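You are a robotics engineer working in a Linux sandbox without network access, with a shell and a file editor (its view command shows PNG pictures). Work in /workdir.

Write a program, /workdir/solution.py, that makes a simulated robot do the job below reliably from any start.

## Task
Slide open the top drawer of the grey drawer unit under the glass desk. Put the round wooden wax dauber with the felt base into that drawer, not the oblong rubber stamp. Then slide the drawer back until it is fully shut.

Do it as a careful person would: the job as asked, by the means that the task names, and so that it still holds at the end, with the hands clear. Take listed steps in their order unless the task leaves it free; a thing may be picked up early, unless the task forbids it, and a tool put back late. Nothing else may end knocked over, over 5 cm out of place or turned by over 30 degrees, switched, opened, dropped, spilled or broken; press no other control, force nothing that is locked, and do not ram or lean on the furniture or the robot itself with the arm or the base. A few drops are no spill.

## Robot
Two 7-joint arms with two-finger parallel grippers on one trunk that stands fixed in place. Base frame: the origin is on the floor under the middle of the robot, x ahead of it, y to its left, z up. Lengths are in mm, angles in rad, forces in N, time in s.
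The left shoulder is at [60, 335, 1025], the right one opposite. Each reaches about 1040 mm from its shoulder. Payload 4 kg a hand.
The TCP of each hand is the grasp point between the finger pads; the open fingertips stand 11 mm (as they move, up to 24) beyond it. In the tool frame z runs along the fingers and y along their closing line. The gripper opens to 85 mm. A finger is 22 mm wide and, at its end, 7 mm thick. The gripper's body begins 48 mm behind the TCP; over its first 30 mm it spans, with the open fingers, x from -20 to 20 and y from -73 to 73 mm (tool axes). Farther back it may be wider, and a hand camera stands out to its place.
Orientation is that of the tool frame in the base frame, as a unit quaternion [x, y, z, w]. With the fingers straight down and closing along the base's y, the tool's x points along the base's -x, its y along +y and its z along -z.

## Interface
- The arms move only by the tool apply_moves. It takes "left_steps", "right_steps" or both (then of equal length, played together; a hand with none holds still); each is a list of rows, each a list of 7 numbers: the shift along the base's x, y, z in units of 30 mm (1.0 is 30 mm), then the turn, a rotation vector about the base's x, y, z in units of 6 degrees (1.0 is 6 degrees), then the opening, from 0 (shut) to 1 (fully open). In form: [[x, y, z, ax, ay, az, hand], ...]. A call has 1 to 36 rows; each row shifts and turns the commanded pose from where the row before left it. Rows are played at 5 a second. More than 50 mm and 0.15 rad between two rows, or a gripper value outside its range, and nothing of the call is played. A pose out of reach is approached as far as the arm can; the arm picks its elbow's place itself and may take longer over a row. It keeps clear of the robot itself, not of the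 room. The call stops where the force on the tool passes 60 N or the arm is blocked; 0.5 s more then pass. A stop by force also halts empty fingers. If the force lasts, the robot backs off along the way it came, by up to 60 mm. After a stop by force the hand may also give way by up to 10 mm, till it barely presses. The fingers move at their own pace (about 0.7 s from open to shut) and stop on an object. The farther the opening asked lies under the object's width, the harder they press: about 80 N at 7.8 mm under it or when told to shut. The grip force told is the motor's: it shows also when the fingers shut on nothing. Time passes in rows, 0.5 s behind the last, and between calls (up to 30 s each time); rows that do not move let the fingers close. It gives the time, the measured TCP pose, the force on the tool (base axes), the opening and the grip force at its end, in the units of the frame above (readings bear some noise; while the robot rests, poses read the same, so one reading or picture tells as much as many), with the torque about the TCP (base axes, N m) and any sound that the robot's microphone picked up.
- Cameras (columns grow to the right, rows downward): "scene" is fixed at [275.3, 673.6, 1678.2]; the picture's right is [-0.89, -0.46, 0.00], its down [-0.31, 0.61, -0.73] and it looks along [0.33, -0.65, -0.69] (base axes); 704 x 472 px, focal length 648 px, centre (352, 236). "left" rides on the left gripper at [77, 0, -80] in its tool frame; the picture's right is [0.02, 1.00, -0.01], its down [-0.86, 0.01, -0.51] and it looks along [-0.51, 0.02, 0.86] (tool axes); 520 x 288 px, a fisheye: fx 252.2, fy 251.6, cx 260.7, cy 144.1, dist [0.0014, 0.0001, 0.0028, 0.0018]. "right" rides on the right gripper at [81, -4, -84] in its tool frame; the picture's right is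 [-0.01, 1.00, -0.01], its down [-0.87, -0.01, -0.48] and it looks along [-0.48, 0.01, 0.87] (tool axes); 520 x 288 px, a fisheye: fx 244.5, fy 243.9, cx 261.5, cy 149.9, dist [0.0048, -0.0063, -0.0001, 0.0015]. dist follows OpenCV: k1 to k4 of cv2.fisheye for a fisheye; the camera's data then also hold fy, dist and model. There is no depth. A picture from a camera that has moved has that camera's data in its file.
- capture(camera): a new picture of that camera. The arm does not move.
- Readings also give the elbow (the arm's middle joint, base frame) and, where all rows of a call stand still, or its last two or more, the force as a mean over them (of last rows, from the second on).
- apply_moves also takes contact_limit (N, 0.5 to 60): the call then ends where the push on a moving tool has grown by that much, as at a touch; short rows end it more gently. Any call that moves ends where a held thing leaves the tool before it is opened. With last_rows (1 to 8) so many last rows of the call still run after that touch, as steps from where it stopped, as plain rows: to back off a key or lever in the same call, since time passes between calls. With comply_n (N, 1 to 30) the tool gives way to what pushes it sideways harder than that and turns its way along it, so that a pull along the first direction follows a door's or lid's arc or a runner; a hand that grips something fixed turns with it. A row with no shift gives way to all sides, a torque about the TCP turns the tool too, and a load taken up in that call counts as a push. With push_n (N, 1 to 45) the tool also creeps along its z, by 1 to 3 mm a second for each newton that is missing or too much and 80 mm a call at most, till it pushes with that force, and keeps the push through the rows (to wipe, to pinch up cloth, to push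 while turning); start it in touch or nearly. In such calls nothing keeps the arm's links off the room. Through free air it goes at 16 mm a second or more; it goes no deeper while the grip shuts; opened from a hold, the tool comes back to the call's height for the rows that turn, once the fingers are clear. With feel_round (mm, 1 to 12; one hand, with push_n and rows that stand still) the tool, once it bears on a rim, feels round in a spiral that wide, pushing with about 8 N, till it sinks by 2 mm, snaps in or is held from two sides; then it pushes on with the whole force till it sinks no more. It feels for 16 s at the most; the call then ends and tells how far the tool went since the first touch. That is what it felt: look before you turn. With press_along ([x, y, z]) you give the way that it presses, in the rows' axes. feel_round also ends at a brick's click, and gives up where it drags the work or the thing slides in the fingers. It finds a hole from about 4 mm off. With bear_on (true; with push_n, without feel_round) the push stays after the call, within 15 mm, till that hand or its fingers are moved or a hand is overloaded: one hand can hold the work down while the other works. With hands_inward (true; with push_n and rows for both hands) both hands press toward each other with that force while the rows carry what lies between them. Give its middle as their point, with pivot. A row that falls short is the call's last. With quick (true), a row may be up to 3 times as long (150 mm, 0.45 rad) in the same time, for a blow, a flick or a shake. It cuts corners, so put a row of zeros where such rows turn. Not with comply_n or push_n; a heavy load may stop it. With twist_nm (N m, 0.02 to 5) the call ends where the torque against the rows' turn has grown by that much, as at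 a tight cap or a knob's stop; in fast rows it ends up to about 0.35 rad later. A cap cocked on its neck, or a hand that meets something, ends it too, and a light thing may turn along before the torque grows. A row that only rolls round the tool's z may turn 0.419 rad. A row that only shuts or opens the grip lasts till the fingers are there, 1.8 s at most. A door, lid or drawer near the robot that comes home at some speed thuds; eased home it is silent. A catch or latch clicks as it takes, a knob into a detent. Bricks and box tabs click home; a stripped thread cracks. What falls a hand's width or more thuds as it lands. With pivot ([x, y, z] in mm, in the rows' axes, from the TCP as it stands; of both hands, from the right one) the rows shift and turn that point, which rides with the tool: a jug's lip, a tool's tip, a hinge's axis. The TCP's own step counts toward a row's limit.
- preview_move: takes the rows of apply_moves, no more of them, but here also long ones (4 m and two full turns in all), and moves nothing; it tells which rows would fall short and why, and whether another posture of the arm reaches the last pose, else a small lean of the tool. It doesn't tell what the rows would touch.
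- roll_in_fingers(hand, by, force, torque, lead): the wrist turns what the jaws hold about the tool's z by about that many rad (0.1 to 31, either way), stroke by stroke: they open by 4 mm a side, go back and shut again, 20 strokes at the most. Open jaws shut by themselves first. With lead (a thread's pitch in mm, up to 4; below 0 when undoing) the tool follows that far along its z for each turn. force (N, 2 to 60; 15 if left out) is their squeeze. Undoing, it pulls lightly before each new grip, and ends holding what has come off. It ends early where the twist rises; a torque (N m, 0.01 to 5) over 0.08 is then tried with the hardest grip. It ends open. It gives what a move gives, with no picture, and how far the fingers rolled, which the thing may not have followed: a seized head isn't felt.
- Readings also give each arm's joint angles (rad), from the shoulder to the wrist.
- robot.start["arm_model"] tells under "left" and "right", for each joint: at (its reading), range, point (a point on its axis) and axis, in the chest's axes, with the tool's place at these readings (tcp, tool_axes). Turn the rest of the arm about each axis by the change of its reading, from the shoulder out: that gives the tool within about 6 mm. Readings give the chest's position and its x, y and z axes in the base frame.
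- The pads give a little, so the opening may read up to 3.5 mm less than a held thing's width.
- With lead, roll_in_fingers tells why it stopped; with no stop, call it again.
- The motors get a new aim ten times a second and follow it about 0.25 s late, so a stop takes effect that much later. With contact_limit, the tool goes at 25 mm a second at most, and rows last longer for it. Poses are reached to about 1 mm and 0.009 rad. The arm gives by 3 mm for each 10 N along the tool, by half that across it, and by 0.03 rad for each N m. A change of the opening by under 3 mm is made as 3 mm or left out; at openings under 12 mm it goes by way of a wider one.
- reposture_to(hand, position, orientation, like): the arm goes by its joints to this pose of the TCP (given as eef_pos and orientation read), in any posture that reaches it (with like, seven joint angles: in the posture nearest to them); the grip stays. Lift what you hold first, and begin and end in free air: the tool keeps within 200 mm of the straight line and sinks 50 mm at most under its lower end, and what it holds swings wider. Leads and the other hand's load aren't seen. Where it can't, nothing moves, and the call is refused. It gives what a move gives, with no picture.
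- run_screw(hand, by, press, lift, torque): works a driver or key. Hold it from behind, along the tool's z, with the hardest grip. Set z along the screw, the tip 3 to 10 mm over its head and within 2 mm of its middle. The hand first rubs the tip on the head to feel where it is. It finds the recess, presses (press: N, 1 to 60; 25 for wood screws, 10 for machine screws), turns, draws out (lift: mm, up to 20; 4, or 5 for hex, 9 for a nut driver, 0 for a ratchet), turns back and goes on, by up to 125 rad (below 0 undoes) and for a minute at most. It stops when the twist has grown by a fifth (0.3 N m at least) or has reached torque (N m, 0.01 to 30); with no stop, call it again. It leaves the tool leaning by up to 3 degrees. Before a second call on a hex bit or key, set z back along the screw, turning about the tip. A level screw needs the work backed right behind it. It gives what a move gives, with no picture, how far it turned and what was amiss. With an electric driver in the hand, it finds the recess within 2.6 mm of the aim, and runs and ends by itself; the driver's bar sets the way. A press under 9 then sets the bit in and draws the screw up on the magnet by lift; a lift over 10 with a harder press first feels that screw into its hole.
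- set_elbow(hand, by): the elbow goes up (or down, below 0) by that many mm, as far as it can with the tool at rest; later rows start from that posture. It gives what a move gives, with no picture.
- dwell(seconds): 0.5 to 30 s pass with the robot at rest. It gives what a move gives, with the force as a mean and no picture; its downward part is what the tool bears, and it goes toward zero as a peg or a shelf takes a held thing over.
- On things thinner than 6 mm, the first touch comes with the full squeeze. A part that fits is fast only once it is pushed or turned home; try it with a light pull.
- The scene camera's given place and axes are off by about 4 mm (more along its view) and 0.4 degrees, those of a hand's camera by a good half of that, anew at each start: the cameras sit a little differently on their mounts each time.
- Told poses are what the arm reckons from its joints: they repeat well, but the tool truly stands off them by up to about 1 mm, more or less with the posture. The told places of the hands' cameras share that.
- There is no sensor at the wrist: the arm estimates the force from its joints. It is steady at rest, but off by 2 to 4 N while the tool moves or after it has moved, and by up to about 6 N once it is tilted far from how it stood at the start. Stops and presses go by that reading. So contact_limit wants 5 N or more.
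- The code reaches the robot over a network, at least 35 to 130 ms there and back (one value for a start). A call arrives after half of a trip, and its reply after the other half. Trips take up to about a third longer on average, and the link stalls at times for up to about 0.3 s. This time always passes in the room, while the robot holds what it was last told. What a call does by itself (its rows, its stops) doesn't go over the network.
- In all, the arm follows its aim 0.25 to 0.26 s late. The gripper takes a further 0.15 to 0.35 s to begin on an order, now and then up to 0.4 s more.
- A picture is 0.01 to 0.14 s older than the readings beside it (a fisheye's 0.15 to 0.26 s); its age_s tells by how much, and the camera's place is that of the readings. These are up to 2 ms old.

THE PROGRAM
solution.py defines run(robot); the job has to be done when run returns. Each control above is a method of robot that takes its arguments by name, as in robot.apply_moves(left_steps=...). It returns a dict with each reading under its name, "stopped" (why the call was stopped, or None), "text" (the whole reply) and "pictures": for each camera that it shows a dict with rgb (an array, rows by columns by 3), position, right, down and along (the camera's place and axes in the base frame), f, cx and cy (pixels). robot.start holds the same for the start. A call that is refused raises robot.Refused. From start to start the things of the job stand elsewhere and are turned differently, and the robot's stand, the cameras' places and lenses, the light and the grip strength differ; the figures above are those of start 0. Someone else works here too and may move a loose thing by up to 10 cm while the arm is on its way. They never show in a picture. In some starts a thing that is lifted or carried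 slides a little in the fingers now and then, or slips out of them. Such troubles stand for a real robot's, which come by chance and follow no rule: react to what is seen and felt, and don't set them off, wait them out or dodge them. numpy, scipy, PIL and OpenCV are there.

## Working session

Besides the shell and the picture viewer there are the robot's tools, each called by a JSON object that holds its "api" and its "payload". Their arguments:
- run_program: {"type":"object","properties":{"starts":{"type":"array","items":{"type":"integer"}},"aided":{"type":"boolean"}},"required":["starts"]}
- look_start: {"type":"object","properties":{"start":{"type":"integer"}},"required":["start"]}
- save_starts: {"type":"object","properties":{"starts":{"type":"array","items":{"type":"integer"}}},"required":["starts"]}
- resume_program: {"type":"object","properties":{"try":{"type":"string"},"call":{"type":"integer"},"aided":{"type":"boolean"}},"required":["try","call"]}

Start 0 reads:
t: 0.0
left_eef_pos: [432.1, 155.7, 1119.6]
left_orientation: [0.001, 1.0, 0.0, 0.0]
left_contact_force: [0.0, 0.0, 0.0]
left_ft_torque: [0.0, 0.0, 0.0]
left_grip_width: 85.0
left_grasp_force: 0.0
left_joint angles: [-0.084, 0.311, -0.745, 1.337, 0.209, 1.574, 2.508]
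left_elbow: [183.0, 346.8, 1427.2]
right_eef_pos: [398.4, -229.3, 1136.5]
right_orientation: [-0.001, 1.0, 0.0, 0.0]
right_contact_force: [0.0, 0.0, 0.0]
right_ft_torque: [0.0, 0.0, 0.0]
right_grip_width: 85.0
right_grasp_force: 0.1
right_joint angles: [-0.717, 0.339, -1.407, 1.445, 0.335, 1.635, 2.485]
right_elbow: [154.0, -426.1, 1424.0]
chest position: [0.1, 0.1, 1024.8]
chest axes: [[1.0, 0.0004, 0.0], [-0.0004, 1.0, 0.0], [0.0, 0.0, 1.0]]
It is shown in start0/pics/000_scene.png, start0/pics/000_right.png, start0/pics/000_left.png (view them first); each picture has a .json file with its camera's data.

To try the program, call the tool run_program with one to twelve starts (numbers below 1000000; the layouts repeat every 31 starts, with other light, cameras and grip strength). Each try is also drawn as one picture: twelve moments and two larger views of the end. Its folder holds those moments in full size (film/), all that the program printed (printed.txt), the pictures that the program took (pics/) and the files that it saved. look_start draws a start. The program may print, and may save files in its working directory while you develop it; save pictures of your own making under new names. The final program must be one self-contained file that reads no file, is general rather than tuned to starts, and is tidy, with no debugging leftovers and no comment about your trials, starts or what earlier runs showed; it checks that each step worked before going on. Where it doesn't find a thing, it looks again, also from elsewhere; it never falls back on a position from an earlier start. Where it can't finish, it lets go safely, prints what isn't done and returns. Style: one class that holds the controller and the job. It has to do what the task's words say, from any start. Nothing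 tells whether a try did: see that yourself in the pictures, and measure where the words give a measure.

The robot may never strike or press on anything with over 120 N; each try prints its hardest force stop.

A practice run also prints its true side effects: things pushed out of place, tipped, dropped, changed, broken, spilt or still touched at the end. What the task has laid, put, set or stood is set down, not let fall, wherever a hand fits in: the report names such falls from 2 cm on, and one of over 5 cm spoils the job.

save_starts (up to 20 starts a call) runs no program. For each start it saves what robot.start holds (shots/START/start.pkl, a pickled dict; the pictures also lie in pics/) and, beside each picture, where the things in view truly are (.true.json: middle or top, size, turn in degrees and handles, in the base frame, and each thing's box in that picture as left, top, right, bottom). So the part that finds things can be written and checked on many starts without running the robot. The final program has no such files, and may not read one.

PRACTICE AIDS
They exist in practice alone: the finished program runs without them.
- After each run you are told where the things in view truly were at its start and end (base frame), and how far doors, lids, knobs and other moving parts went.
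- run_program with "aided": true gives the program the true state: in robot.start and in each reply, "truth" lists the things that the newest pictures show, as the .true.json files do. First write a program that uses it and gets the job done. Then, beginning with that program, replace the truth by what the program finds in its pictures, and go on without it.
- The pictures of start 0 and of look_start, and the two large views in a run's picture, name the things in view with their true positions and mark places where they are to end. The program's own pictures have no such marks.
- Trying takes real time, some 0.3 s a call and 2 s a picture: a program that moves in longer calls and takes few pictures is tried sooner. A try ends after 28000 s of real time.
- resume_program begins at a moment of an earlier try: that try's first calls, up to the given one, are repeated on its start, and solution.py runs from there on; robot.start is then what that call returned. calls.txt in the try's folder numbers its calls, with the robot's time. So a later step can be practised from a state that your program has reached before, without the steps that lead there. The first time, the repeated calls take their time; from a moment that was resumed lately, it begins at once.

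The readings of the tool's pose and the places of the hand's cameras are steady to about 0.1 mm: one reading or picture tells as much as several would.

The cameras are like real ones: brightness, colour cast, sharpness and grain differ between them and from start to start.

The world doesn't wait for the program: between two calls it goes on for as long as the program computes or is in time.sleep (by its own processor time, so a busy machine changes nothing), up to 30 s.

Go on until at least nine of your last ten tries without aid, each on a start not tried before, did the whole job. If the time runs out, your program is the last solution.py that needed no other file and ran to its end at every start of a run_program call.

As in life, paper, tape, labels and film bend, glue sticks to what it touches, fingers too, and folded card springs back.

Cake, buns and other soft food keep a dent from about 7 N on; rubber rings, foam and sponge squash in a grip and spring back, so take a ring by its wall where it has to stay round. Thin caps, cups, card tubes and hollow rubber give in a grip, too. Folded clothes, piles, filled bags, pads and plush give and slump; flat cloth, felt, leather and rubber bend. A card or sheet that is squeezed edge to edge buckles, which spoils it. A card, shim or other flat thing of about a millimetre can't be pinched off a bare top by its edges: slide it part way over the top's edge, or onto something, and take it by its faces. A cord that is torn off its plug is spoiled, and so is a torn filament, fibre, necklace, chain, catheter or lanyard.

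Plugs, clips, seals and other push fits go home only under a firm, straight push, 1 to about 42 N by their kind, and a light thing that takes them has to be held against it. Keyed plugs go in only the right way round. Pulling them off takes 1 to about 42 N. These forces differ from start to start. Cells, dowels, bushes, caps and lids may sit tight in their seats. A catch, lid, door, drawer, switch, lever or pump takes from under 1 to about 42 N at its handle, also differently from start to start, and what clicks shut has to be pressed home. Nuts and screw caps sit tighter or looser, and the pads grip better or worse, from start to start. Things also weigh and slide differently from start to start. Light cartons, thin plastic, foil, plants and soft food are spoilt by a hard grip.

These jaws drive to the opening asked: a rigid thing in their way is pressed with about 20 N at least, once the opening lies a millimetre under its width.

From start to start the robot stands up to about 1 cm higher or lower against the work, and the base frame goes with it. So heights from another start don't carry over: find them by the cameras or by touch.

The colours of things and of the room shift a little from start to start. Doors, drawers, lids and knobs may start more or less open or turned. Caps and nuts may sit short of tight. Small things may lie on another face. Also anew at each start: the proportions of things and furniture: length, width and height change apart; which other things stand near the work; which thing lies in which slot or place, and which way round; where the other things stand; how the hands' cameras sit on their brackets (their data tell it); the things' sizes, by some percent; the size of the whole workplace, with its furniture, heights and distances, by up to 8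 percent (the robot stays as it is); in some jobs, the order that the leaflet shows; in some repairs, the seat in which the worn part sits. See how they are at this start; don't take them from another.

```bash
cd /workdir; ls -laR . | head -50; cat start0/pics/*.json; nproc; python3 -c "import cv2, scipy, numpy; print(cv2.__version__, scipy.__version__, numpy.__version__)"
```

```text
.:
total 16
drwxr-xr-x  4 agent agent 4096 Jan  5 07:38 .
drwxr-xr-x 22 root  root  4096 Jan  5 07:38 ..
drwxr-xr-x  2 agent agent 4096 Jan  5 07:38 pics
drwxr-xr-x  3 agent agent 4096 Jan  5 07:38 start0

./pics:
total 8
drwxr-xr-x 2 agent agent 4096 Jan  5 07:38 .
drwxr-xr-x 4 agent agent 4096 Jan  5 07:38 ..

./start0:
total 12
drwxr-xr-x 3 agent agent 4096 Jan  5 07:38 .
drwxr-xr-x 4 agent agent 4096 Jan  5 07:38 ..
drwxr-xr-x 2 agent agent 4096 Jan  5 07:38 pics

./start0/pics:
total 788
drwxr-xr-x 2 agent agent   4096 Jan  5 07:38 .
drwxr-xr-x 3 agent agent   4096 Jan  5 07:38 ..
-rw-r--r-- 1 agent agent    271 Jan  1  1970 000_left.json
-rw-r--r-- 1 agent agent 185859 Jan  1  1970 000_left.png
-rw-r--r-- 1 agent agent    273 Jan  1  1970 000_right.json
-rw-r--r-- 1 agent agent 162750 Jan  1  1970 000_right.png
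-rw-r--r-- 1 agent agent    196 Jan  1  1970 000_scene.json
-rw-r--r-- 1 agent agent 430432 Jan  1  1970 000_scene.png
{"position": [356.0, 155.9, 1199.9], "right": [-0.0179, 0.9998, 0.0098], "down": [0.8621, 0.0106, 0.5067], "along": [0.5064, 0.0175, -0.8621], "f": 252.2, "cx": 260.7, "cy": 144.1, "fy": 251.6, "dist": [0.0014, 0.0001, 0.0028, 0.0018], "model": "fisheye", "age_s": 0.204}{"position": [315.9, -232.3, 1220.4], "right": [0.0056, 0.9999, 0.014], "down": [0.8747, -0.0117, 0.4847], "along": [0.4848, 0.0096, -0.8746], "f": 244.5, "cx": 261.5, "cy": 149.9, "fy": 243.9, "dist": [0.0048, -0.0063, -0.0001, 0.0015], "model": "fisheye", "age_s": 0.214}{"position": [275.3, 673.6, 1678.2], "right": [-0.8891, -0.4577, 0.0], "down": [-0.3137, 0.6094, -0.7282], "along": [0.3333, -0.6474, -0.6854], "f": 648.4, "cx": 352.0, "cy": 236.0, "age_s": 0.05}2
4.12.0 1.16.1 2.3.5
```

View /workdir/start0/pics/000_scene.png

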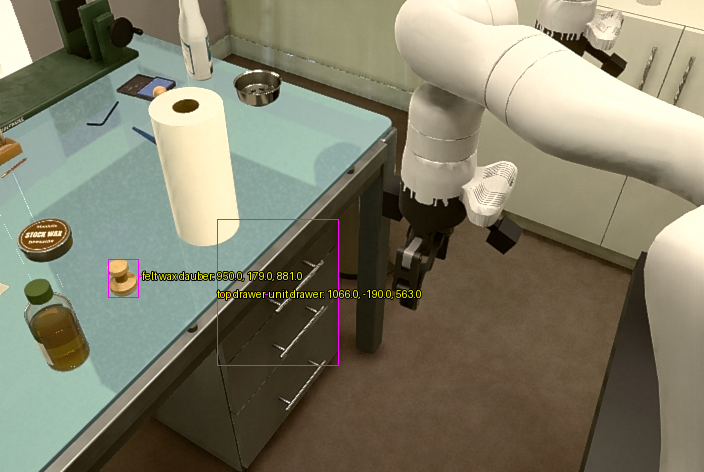

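View /workdir/start0/pics/000_right.png

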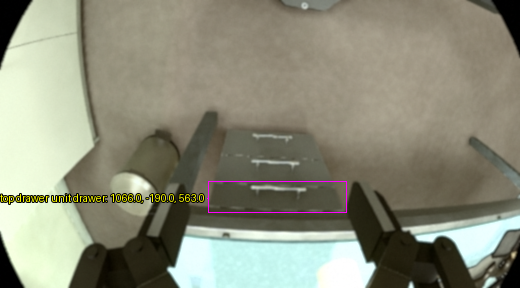

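View /workdir/start0/pics/000_left.png

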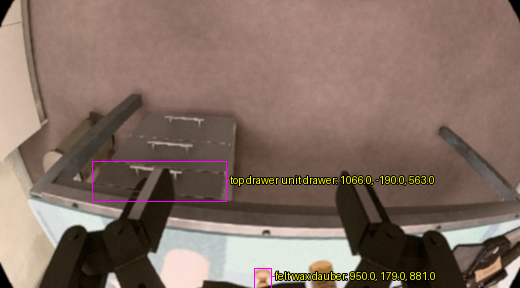

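{"api": "save_starts", "payload": {"starts": [0,1,2,3,4,5,6,7,8,9,10,11,12,13,14,15,16,17,18,19]}}

```text
shots/0: start.pkl, pics/000_scene.true.json, pics/000_right.true.json, pics/000_left.true.json
shots/1: start.pkl, pics/000_scene.true.json, pics/000_right.true.json, pics/000_left.true.json
shots/2: start.pkl, pics/000_scene.true.json, pics/000_right.true.json, pics/000_left.true.json
shots/3: start.pkl, pics/000_scene.true.json, pics/000_right.true.json, pics/000_left.true.json
shots/4: start.pkl, pics/000_scene.true.json, pics/000_right.true.json, pics/000_left.true.json
shots/5: start.pkl, pics/000_scene.true.json, pics/000_right.true.json, pics/000_left.true.json
shots/6: start.pkl, pics/000_scene.true.json, pics/000_right.true.json, pics/000_left.true.json
shots/7: start.pkl, pics/000_scene.true.json, pics/000_right.true.json, pics/000_left.true.json
shots/8: start.pkl, pics/000_scene.true.json, pics/000_right.true.json, pics/000_left.true.json
shots/9: start.pkl, pics/000_scene.true.json, pics/000_right.true.json, pics/000_left.true.json
shots/10: start.pkl, pics/000_scene.true.json, pics/000_right.true.json, pics/000_left.true.json
shots/11: start.pkl, pics/000_scene.true.json, pics/000_right.true.json, pics/000_left.true.json
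shots/12: start.pkl, pics/000_scene.true.json, pics/000_right.true.json, pics/000_left.true.json
shots/13: start.pkl, pics/000_scene.true.json, pics/000_right.true.json, pics/000_left.true.json
shots/14: start.pkl, pics/000_scene.true.json, pics/000_right.true.json, pics/000_left.true.json
shots/15: start.pkl, pics/000_scene.true.json, pics/000_right.true.json, pics/000_left.true.json
shots/16: start.pkl, pics/000_scene.true.json, pics/000_right.true.json, pics/000_left.true.json
shots/17: start.pkl, pics/000_scene.true.json, pics/000_right.true.json, pics/000_left.true.json
shots/18: start.pkl, pics/000_scene.true.json, pics/000_right.true.json, pics/000_left.true.json
shots/19: start.pkl, pics/000_scene.true.json, pics/000_right.true.json, pics/000_left.true.json
```

```bash
cd /workdir; ls shots/0 shots/0/pics; for f in shots/0/pics/*.true.json; do echo $f; cat $f; echo; done; python3 -c "
import pickle
d=pickle.load(open('shots/0/start.pkl','rb'))
for k,v in d.items():
    if k=='pictures':
        for c,p in v.items(): print(c,{a:(b.shape if hasattr(b,'shape') else b) for a,b in p.items()})
    else: print(k,repr(v))
"
```

```text
shots/0:
pics
start.pkl

shots/0/pics:
000_left.json
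000_left.png
000_left.true.json
000_right.json
000_right.png
000_right.true.json
000_scene.json
000_scene.png
000_scene.true.json
shots/0/pics/000_left.true.json
{"time_s": 0.0, "things": [{"name": "top drawer unit drawer", "centre": [1066.0, -190.0, 563.0], "handles": [[822.0, -171.0, 578.0]], "moves": "slides", "axis": [-1.0, 0.08, 0.0], "now": 0.0, "shut_open": [0.0, 463.0], "box": [92, 161, 226, 201]}, {"name": "felt wax dauber", "centre": [950.0, 179.0, 881.0], "size": [45.0, 45.0, 58.0], "yaw": 41.0, "tilt": 0, "foot_top_z": [852.0, 910.0], "box": [254, 268, 271, 288]}]}
shots/0/pics/000_right.true.json
{"time_s": 0.0, "things": [{"name": "top drawer unit drawer", "centre": [1066.0, -190.0, 563.0], "handles": [[822.0, -171.0, 578.0]], "moves": "slides", "axis": [-1.0, 0.08, 0.0], "now": 0.0, "shut_open": [0.0, 463.0], "box": [208, 181, 346, 212]}, {"name": "felt wax dauber", "centre": [950.0, 179.0, 881.0], "size": [45.0, 45.0, 58.0], "yaw": 41.0, "tilt": 0, "foot_top_z": [852.0, 910.0]}]}
shots/0/pics/000_scene.true.json
{"time_s": 0.0, "things": [{"name": "top drawer unit drawer", "centre": [1066.0, -190.0, 563.0], "handles": [[822.0, -171.0, 578.0]], "moves": "slides", "axis": [-1.0, 0.08, 0.0], "now": 0.0, "shut_open": [0.0, 463.0], "box": [217, 219, 338, 365]}, {"name": "felt wax dauber", "centre": [950.0, 179.0, 881.0], "size": [45.0, 45.0, 58.0], "yaw": 41.0, "tilt": 0, "foot_top_z": [852.0, 910.0], "box": [108, 259, 138, 297]}]}
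stopped None
text 't: 0.0\nleft_eef_pos: [432.1, 155.7, 1119.6]\nleft_orientation: [0.001, 1.0, 0.0, 0.0]\nleft_contact_force: [0.0, 0.0, 0.0]\nleft_ft_torque: [0.0, 0.0, 0.0]\nleft_grip_width: 85.0\nleft_grasp_force: 0.0\nleft_joint angles: [-0.084, 0.311, -0.745, 1.337, 0.209, 1.574, 2.508]\nleft_elbow: [183.0, 346.8, 1427.2]\nright_eef_pos: [398.4, -229.3, 1136.5]\nright_orientation: [-0.001, 1.0, 0.0, 0.0]\nright_contact_force: [0.0, 0.0, 0.0]\nright_ft_torque: [0.0, 0.0, 0.0]\nright_grip_width: 85.0\nright_grasp_force: 0.1\nright_joint angles: [-0.717, 0.339, -1.407, 1.445, 0.335, 1.635, 2.485]\nright_elbow: [154.0, -426.1, 1424.0]\nchest position: [0.1, 0.1, 1024.8]\nchest axes: [[1.0, 0.0004, 0.0], [-0.0004, 1.0, 0.0], [0.0, 0.0, 1.0]]'
t 0.0
left_eef_pos [432.1, 155.7, 1119.6]
left_orientation [0.001, 1.0, 0.0, 0.0]
left_contact_force [0.0, 0.0, 0.0]
left_ft_torque [0.0, 0.0, 0.0]
left_grip_width 85.0
left_grasp_force 0.0
left_joint angles [-0.084, 0.311, -0.745, 1.337, 0.209, 1.574, 2.508]
left_elbow [183.0, 346.8, 1427.2]
right_eef_pos [398.4, -229.3, 1136.5]
right_orientation [-0.001, 1.0, 0.0, 0.0]
right_contact_force [0.0, 0.0, 0.0]
right_ft_torque [0.0, 0.0, 0.0]
right_grip_width 85.0
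right_grasp_force 0.1
right_joint angles [-0.717, 0.339, -1.407, 1.445, 0.335, 1.635, 2.485]
right_elbow [154.0, -426.1, 1424.0]
chest position [0.1, 0.1, 1024.8]
chest axes [[1.0, 0.0004, 0.0], [-0.0004, 1.0, 0.0], [0.0, 0.0, 1.0]]
scene {'position': (3,), 'right': (3,), 'down': (3,), 'along': (3,), 'f': 648.4, 'cx': 352.0, 'cy': 236.0, 'age_s': 0.05, 'rgb': (472, 704, 3)}
right {'position': (3,), 'right': (3,), 'down': (3,), 'along': (3,), 'f': 244.5, 'cx': 261.5, 'cy': 149.9, 'fy': 243.9, 'dist': (4,), 'model': 'fisheye', 'age_s': 0.214, 'rgb': (288, 520, 3)}
left {'position': (3,), 'right': (3,), 'down': (3,), 'along': (3,), 'f': 252.2, 'cx': 260.7, 'cy': 144.1, 'fy': 251.6, 'dist': (4,), 'model': 'fisheye', 'age_s': 0.204, 'rgb': (288, 520, 3)}
arm_model {'left': {'at': [-0.0836, 0.31015, -0.74543, 1.33622, 0.20926, 1.57376, 2.50751], 'range': [[-3.05433, 3.05433], [-2.19911, 2.19911], [-3.05433, 3.05433], [0.03491, 2.53073], [-3.05433, 3.05433], [-2.04204, 2.04204], [-3.05433, 3.05433]], 'point': [[60.0, 330.0, -128.4], [59.6, 335.4, 0.0], [123.0, 347.1, 200.3], [183.3, 347.4, 402.0], [347.2, 218.5, 404.0], [432.2, 155.3, 404.3], [432.2, 155.3, 236.8]], 'axis': [[0.0, 0.0, -1.0], [-0.0835, 0.9965, 0.0], [0.3042, 0.0255, 0.9523], [0.5823, 0.7862, -0.2071], [0.804, -0.5946, 0.0031], [0.5946, 0.804, 0.0006], [0.0005, 0.0004, -1.0]], 'slides': [False, False, False, False, False, False, False], 'tcp': [432.3, 155.3, 94.8], 'tool_axes': [[-1.0, 0.0027, -0.0005], [0.0027, 1.0, 0.0004], [0.0005, 0.0004, -1.0]]}, 'right': {'at': [-0.7175, 0.33929, -1.40726, 1.44496, 0.33493, 1.63537, 2.48465], 'range': [[-3.05433, 3.05433], [-2.19911, 2.19911], [-3.05433, 3.05433], [0.03491, 2.53073], [-3.05433, 3.05433], [-2.04204, 2.04204], [-3.05433, 3.05433]], 'point': [[60.0, -330.0, -128.4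], [56.5, -334.1, 0.0], [105.0, -384.9, 198.4], [154.0, -426.2, 398.9], [314.8, -294.4, 414.4], [398.4, -229.7, 421.3], [398.2, -229.5, 253.8]], 'axis': [[0.0, 0.0, 1.0], [0.6575, 0.7534, 0.0], [-0.2507, 0.2188, -0.943], [-0.594, 0.7344, 0.3283], [-0.7898, -0.61, -0.0646], [-0.6112, 0.7914, 0.0003], [0.0002, -0.0003, 1.0]], 'slides': [False, False, False, False, False, False, False], 'tcp': [398.2, -229.4, 111.8], 'tool_axes': [[-1.0, -0.0007, 0.0002], [-0.0007, 1.0, 0.0003], [-0.0002, 0.0003, -1.0]]}}
```

```bash
cd /workdir; mkdir -p dev; cat > dev/mont.py <<'E'
import sys,cv2,numpy as np
def mont(files,cols,out,scale=1.0,labels=None):
    ims=[]
    for i,f in enumerate(files):
        im=cv2.imread(f) if isinstance(f,str) else f
        im=cv2.resize(im,None,fx=scale,fy=scale,interpolation=cv2.INTER_AREA if scale<1 else cv2.INTER_CUBIC)
        cv2.putText(im,str(labels[i] if labels else f if isinstance(f,str) else i),(4,16),0,0.5,(0,0,255),2)
        ims.append(im)
    h=max(i.shape[0] for i in ims);w=max(i.shape[1] for i in ims)
    ims=[np.pad(i,((0,h-i.shape[0]),(0,w-i.shape[1]),(0,0))) for i in ims]
    while len(ims)%cols: ims.append(np.zeros_like(ims[0]))
    cv2.imwrite(out,np.vstack([np.hstack(ims[i:i+cols]) for i in range(0,len(ims),cols)]))
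E
python3 -c "
import sys;sys.path.insert(0,'dev')
from mont import *
for k in range(0,20,6):
    s=list(range(k,min(20,k+6)))
    mont([f'shots/{i}/pics/000_scene.png' for i in s],2,f'dev/m{k}.png',1.0,s)
"
```

```text
(no output)
```

View /workdir/dev/m0.png

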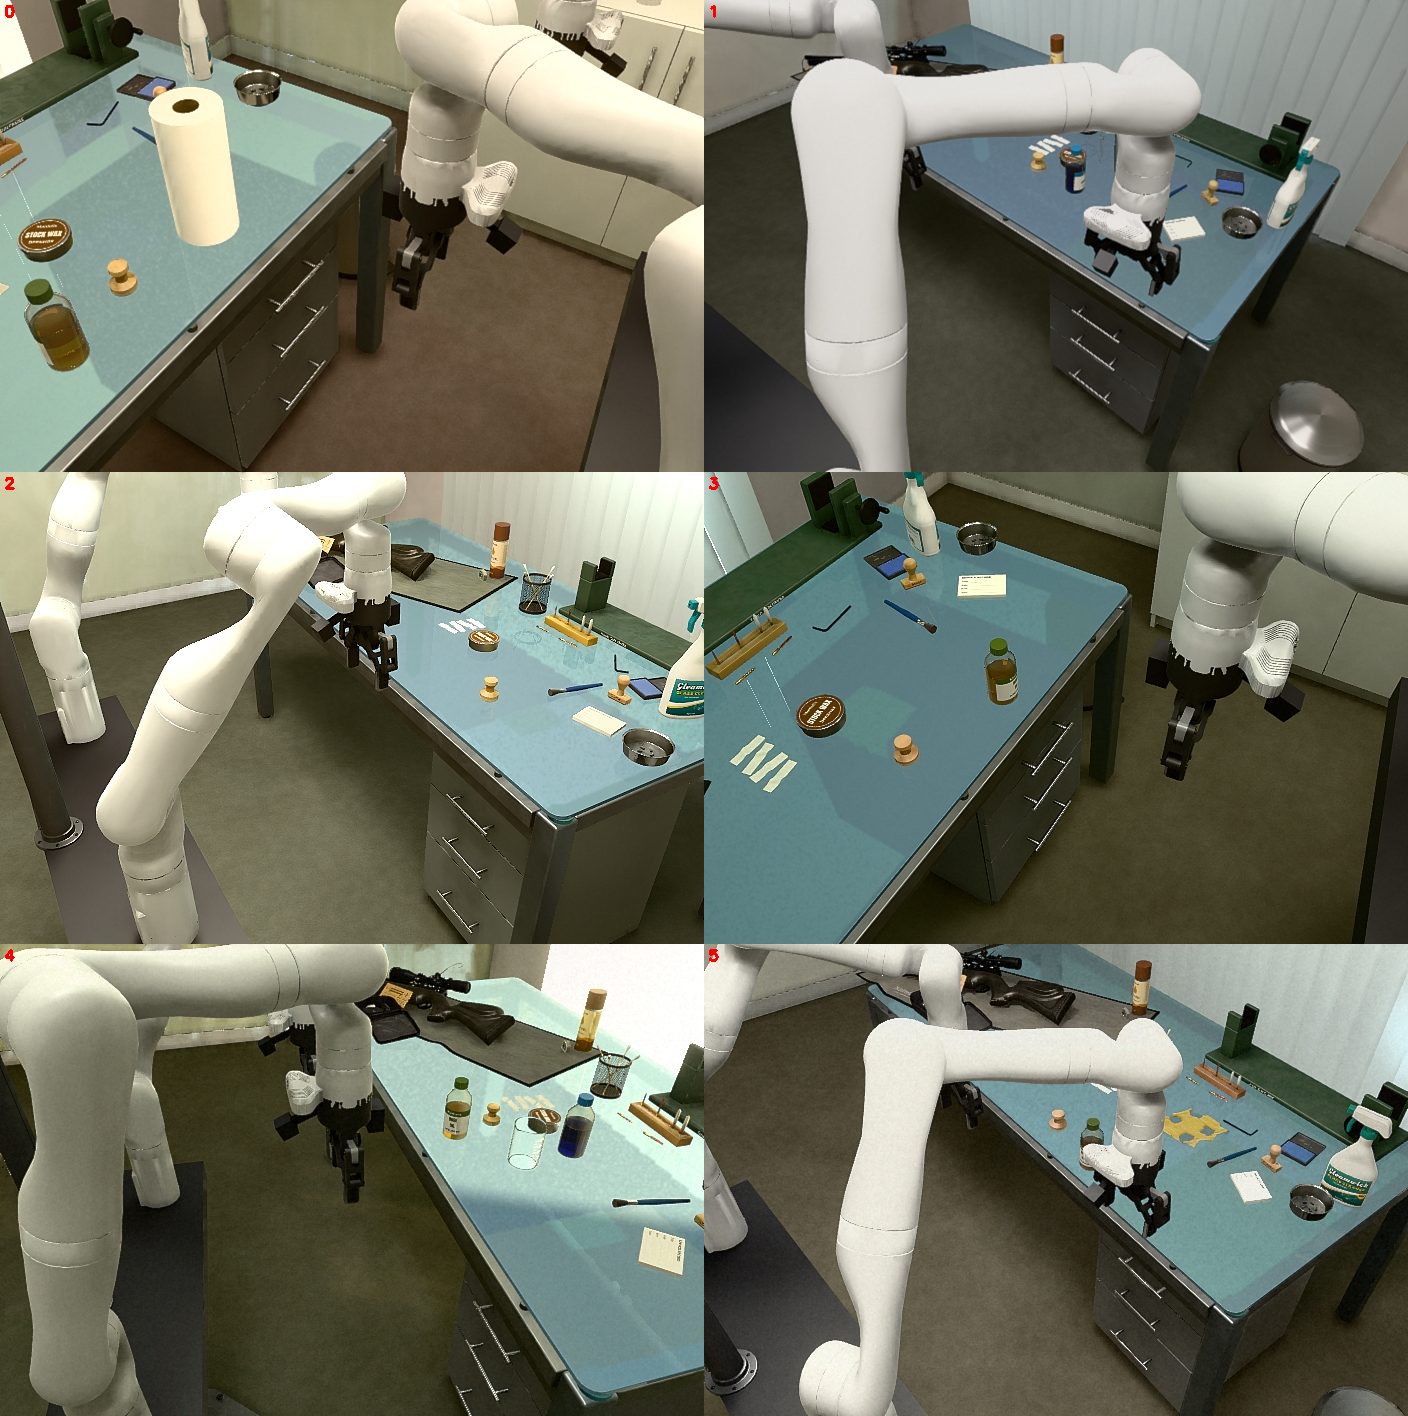

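View /workdir/dev/m6.png

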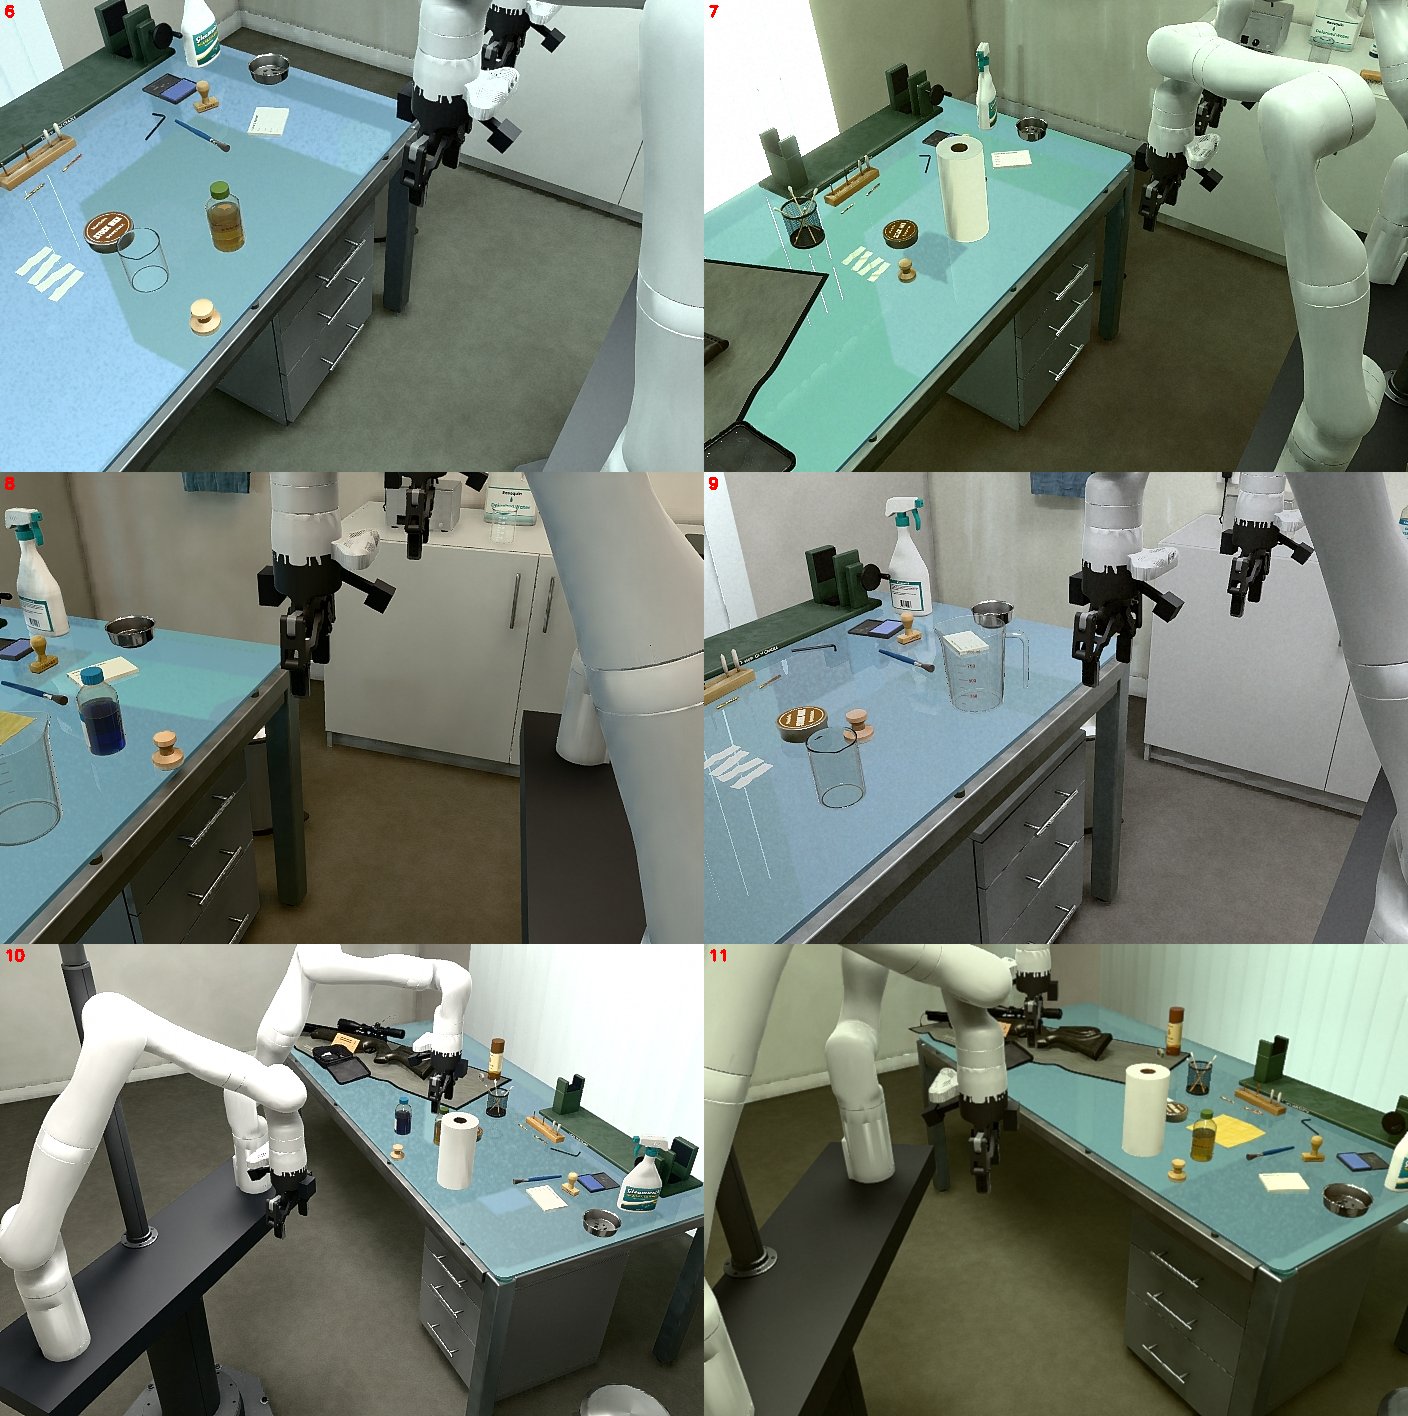

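View /workdir/dev/m12.png

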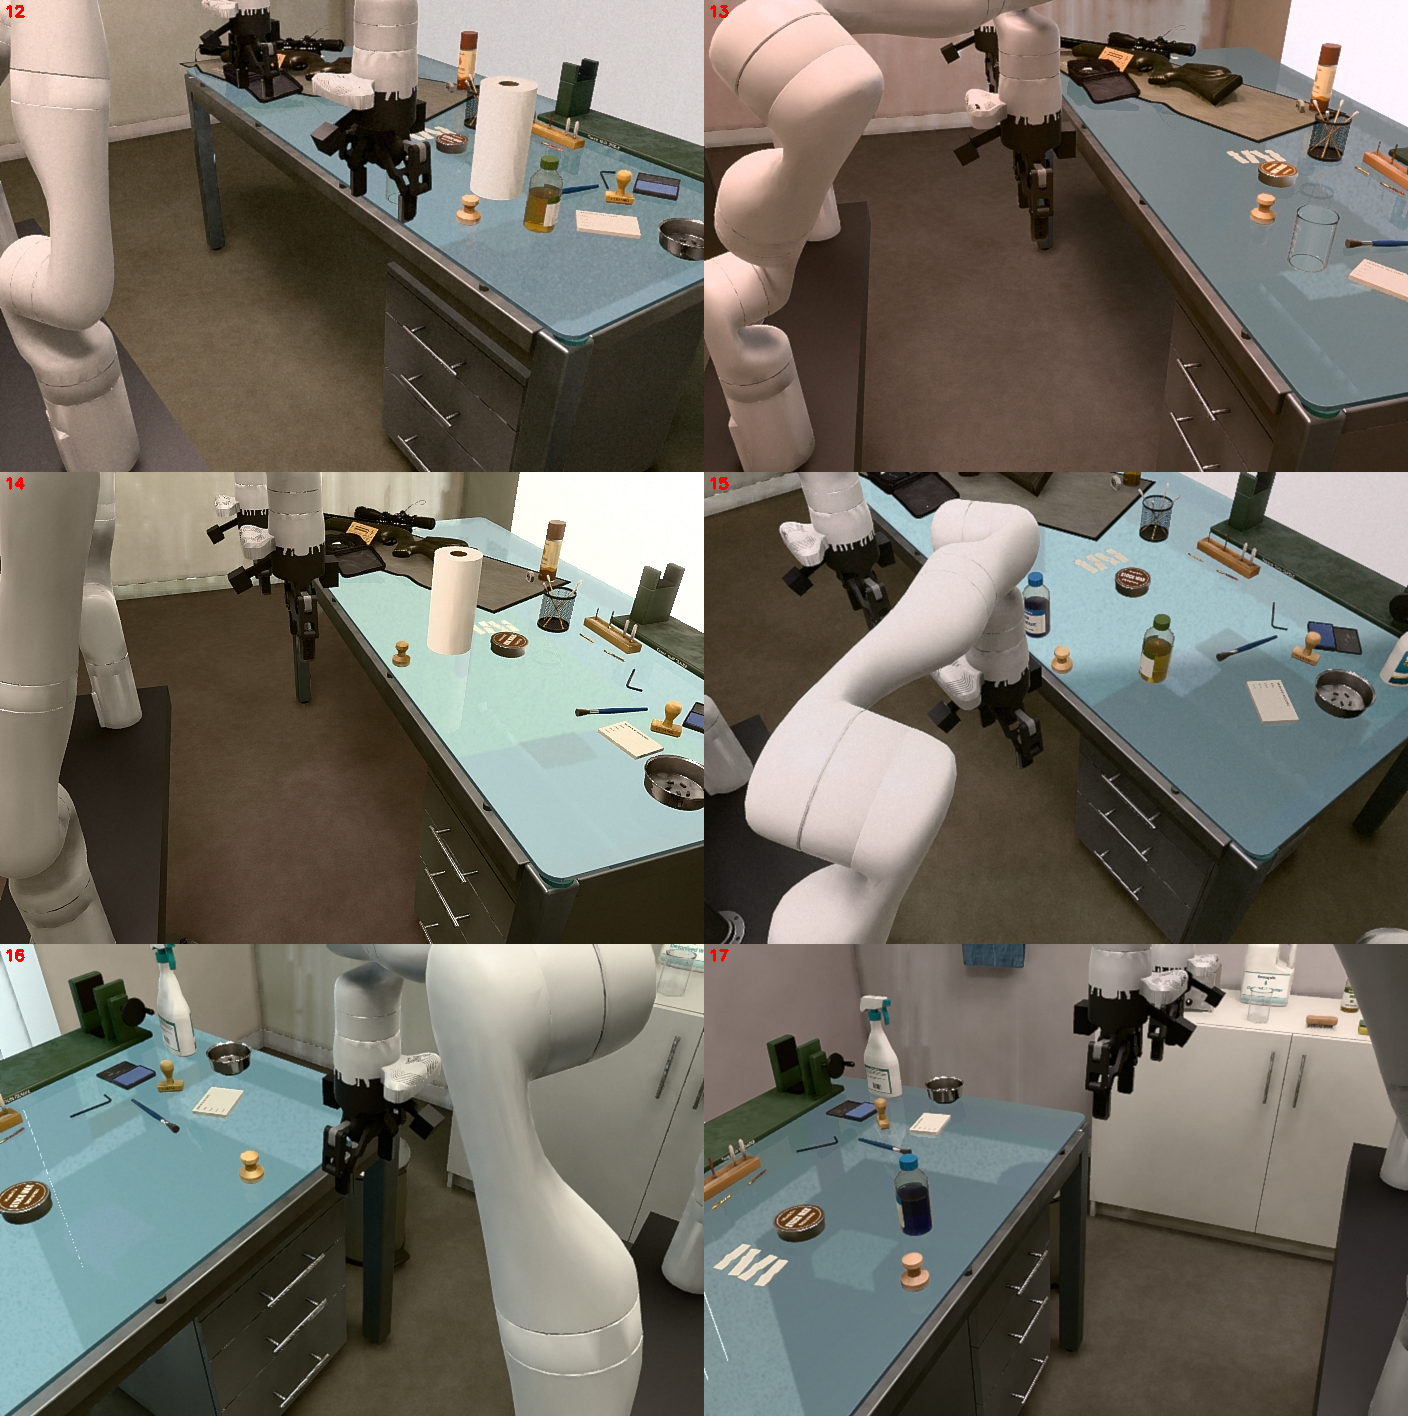

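```bash
cd /workdir; cat > dev/tr.py <<'E'
import json,pickle,glob,sys
def truth(i):
    t={}
    for c in ['scene','left','right']:
        for x in json.load(open(f'/workdir/shots/{i}/pics/000_{c}.true.json'))['things']:
            t.setdefault(x['name'],x)
    return t
def start(i): return pickle.load(open(f'/workdir/shots/{i}/start.pkl','rb'))
if __name__=='__main__':
  for i in map(int,sys.argv[1:]):
    t=truth(i);d=start(i)
    s=f"{i} cam{d['pictures']['scene']['position'].round().tolist()} "
    for n,x in t.items():
        if 'handles' in x: s+=f" c{x['centre']} h{x['handles']} ax{x['axis'][:2]} now{x['now']} {x['shut_open'][1]}"
        else: s+=f" {n[:9]} {x['centre']} {x['size']} t{x['tilt']} {x['foot_top_z']}"
    print(s.replace('.0,',',').replace('.0]',']'))
E
python3 dev/tr.py $(seq 0 19)
```

```text
0 cam[275, 674, 1678]  c[1066, -190, 563] h[[822, -171, 578]] ax[-1, 0.08] now0.0 463.0 felt wax  [950, 179, 881] [45, 45, 58] t0 [852, 910]
1 cam[49, -600, 1607]  c[982, -274, 482] h[[752, -248, 495]] ax[-0.99, 0.11] now0.0 438.0 felt wax  [987, 105, 759] [45, 45, 50] t0 [734, 784]
2 cam[-31, -1085, 1624]  c[1040, -195, 514] h[[819, -184, 528]] ax[-1, 0.05] now0.0 417.0 felt wax  [933, -93, 812] [45, 45, 56] t0 [784, 840]
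3 cam[390, 570, 1597]  c[1014, -263, 458] h[[774, -238, 470]] ax[-0.99, 0.11] now0.0 456.0 felt wax  [915, 54, 730] [42, 42, 48] t0 [706, 754] bore oil  [832, -145, 829] [30, 30, 16] t0 [821, 837]
4 cam[306, -793, 1590]  c[1027, -77, 527] h[[791, -88, 541]] ax[-1, -0.05] now0.0 446.0 felt wax  [933, 348, 862] [46, 46, 53] t0 [836, 889] bore oil  [815, 310, 983] [33, 33, 19] t0 [974, 992]
5 cam[-11, -818, 1792]  c[1006, -232, 480] h[[801, -217, 493]] ax[-1, 0.07] now0.0 390.0 felt wax  [856, 157, 743] [46, 46, 47] t0 [719, 766] bore oil  [821, -4, 845] [29, 29, 16] t0 [837, 853] bore oil  [821, -4, 784] [55, 55, 131] t0 [719, 850]
6 cam[158, 772, 1614]  c[996, -71, 481] h[[744, -85, 493]] ax[-1, -0.05] now-0.0 478.0 felt wax  [732, 350, 766] [51, 51, 51] t0 [741, 791] bore oil  [828, 180, 871] [32, 32, 17] t0 [862, 879]
7 cam[111, 1029, 1772]  c[997, -124, 496] h[[762, -126, 509]] ax[-1, -0.01] now0.0 444.0 felt wax  [954, 292, 790] [40, 40, 49] t0 [765, 814]
8 cam[262, 732, 1406]  c[1006, -251, 530] h[[760, -224, 543]] ax[-0.99, 0.11] now0.0 466.0 felt wax  [749, -75, 816] [50, 50, 57] t0 [788, 844]
9 cam[112, 935, 1430]  c[1031, -30, 515] h[[761, -51, 529]] ax[-1, -0.08] now-0.0 512.0 felt wax  [971, 285, 854] [51, 51, 54] t0 [827, 881]
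10 cam[1006, -864, 1744]  c[684, 743, 424] h[[554, 579, 435]] ax[-0.62, -0.78] now0.0 394.0 felt wax  [300, 754, 690] [45, 45, 43] t0 [668, 711] kitchen r [506, 715, 770] [105, 105, 204] t0 [668, 872] bore oil  [390, 908, 786] [29, 29, 15] t0 [778, 794]
11 cam[555, -870, 1458]  c[919, 524, 452] h[[745, 385, 464]] ax[-0.78, -0.62] now0.0 422.0 felt wax  [739, 463, 699] [44, 44, 49] t0 [674, 723] kitchen r [664, 616, 778] [105, 105, 207] t0 [674, 881]
12 cam[-26, -990, 1403]  c[1027, -280, 499] h[[759, -248, 512]] ax[-0.99, 0.12] now0.0 511.0 felt wax  [865, -231, 824] [50, 50, 57] t0 [796, 852] lab beake [823, -69, 847] [80, 76, 102] t0 [796, 898]
13 cam[300, -1063, 1483]  c[1065, -163, 542] h[[798, -166, 556]] ax[-1, -0.01] now0.0 506.0 felt wax  [992, 11, 860] [50, 50, 57] t0 [832, 889]
14 cam[317, -920, 1520]  c[1026, -55, 504] h[[757, -72, 518]] ax[-1, -0.06] now0.0 510.0 felt wax  [755, 308, 844] [46, 46, 60] t0 [814, 874]
15 cam[164, -641, 1710]  c[1010, -118, 531] h[[770, -120, 545]] ax[-1, -0.01] now0.0 455.0 felt wax  [744, 106, 851] [47, 47, 53] t0 [824, 877]
16 cam[87, 643, 1555]  c[1002, -73, 515] h[[749, -73, 529]] ax[-1, 0] now0.0 479.0 felt wax  [796, -26, 849] [47, 47, 54] t0 [821, 876]
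17 cam[238, 984, 1401]  c[986, -16, 478] h[[753, -32, 491]] ax[-1, -0.07] now0.0 442.0 felt wax  [758, 359, 776] [44, 44, 53] t0 [750, 803] bath conc [843, 232, 883] [30, 30, 17] t0 [874, 891] bath conc [843, 232, 819] [57, 57, 138] t0 [750, 888]
18 cam[380, -693, 1762]  c[1027, -116, 496] h[[761, -118, 509]] ax[-1, -0.01] now0.0 502.0 felt wax  [773, 54, 768] [48, 48, 49] t0 [744, 792]
19 cam[-84, -954, 1913]  c[1023, -237, 494] h[[752, -216, 507]] ax[-1, 0.08] now0.0 514.0 felt wax  [894, 30, 813] [46, 46, 53] t0 [787, 840]
```

{"api": "save_starts", "payload": {"starts": [20,21,22,23,24,25,26,27,28,29,30,31,32,33,34,35,36,37,41,42]}}

```text
shots/20: start.pkl, pics/000_scene.true.json, pics/000_right.true.json, pics/000_left.true.json
shots/21: start.pkl, pics/000_scene.true.json, pics/000_right.true.json, pics/000_left.true.json
shots/22: start.pkl, pics/000_scene.true.json, pics/000_right.true.json, pics/000_left.true.json
shots/23: start.pkl, pics/000_scene.true.json, pics/000_right.true.json, pics/000_left.true.json
shots/24: start.pkl, pics/000_scene.true.json, pics/000_right.true.json, pics/000_left.true.json
shots/25: start.pkl, pics/000_scene.true.json, pics/000_right.true.json, pics/000_left.true.json
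shots/26: start.pkl, pics/000_scene.true.json, pics/000_right.true.json, pics/000_left.true.json
shots/27: start.pkl, pics/000_scene.true.json, pics/000_right.true.json, pics/000_left.true.json
shots/28: start.pkl, pics/000_scene.true.json, pics/000_right.true.json, pics/000_left.true.json
shots/29: start.pkl, pics/000_scene.true.json, pics/000_right.true.json, pics/000_left.true.json
shots/30: start.pkl, pics/000_scene.true.json, pics/000_right.true.json, pics/000_left.true.json
shots/31: start.pkl, pics/000_scene.true.json, pics/000_right.true.json, pics/000_left.true.json
shots/32: start.pkl, pics/000_scene.true.json, pics/000_right.true.json, pics/000_left.true.json
shots/33: start.pkl, pics/000_scene.true.json, pics/000_right.true.json, pics/000_left.true.json
shots/34: start.pkl, pics/000_scene.true.json, pics/000_right.true.json, pics/000_left.true.json
shots/35: start.pkl, pics/000_scene.true.json, pics/000_right.true.json, pics/000_left.true.json
shots/36: start.pkl, pics/000_scene.true.json, pics/000_right.true.json, pics/000_left.true.json
shots/37: start.pkl, pics/000_scene.true.json, pics/000_right.true.json, pics/000_left.true.json
shots/41: start.pkl, pics/000_scene.true.json, pics/000_right.true.json, pics/000_left.true.json
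shots/42: start.pkl, pics/000_scene.true.json, pics/000_right.true.json, pics/000_left.true.json
```

```bash
cd /workdir; python3 dev/tr.py $(seq 20 37) 41 42; python3 -c "
import sys;sys.path.insert(0,'dev')
from mont import *
s=list(range(18,30))
mont([f'shots/{i}/pics/000_scene.png' for i in s],3,f'dev/m18.png',0.8,s)
s=[30,31,32,33,41,42]
mont([f'shots/{i}/pics/000_scene.png' for i in s],3,f'dev/m30.png',0.8,s)
"
```

```text
20 cam[470, 814, 1643]  c[969, -208, 568] h[[706, -181, 583]] ax[-0.99, 0.1] now0.0 501.0 felt wax  [916, 80, 885] [51, 51, 63] t0 [854, 917]
21 cam[169, -640, 1637]  c[1025, -56, 543] h[[797, -70, 558]] ax[-1, -0.06] now0.0 433.0 felt wax  [850, 353, 864] [45, 45, 62] t0 [833, 895] kitchen r [812, 123, 961] [115, 115, 255] t0 [833, 1088]
22 cam[236, 692, 1492]  c[1034, -82, 433] h[[792, -96, 444]] ax[-1, -0.06] now-0.0 459.0 felt wax  [944, 222, 685] [42, 42, 45] t0 [662, 707] bore oil  [817, 191, 779] [30, 30, 15] t0 [771, 786] bore oil  [817, 191, 723] [57, 57, 121] t0 [662, 783]Traceback (most recent call last):
  File "/workdir/dev/tr.py", line 15, in <module>
    else: s+=f" {n[:9]} {x['centre']} {x['size']} t{x['tilt']} {x['foot_top_z']}"
                                       ~^^^^^^^^
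KeyError: 'size'
```

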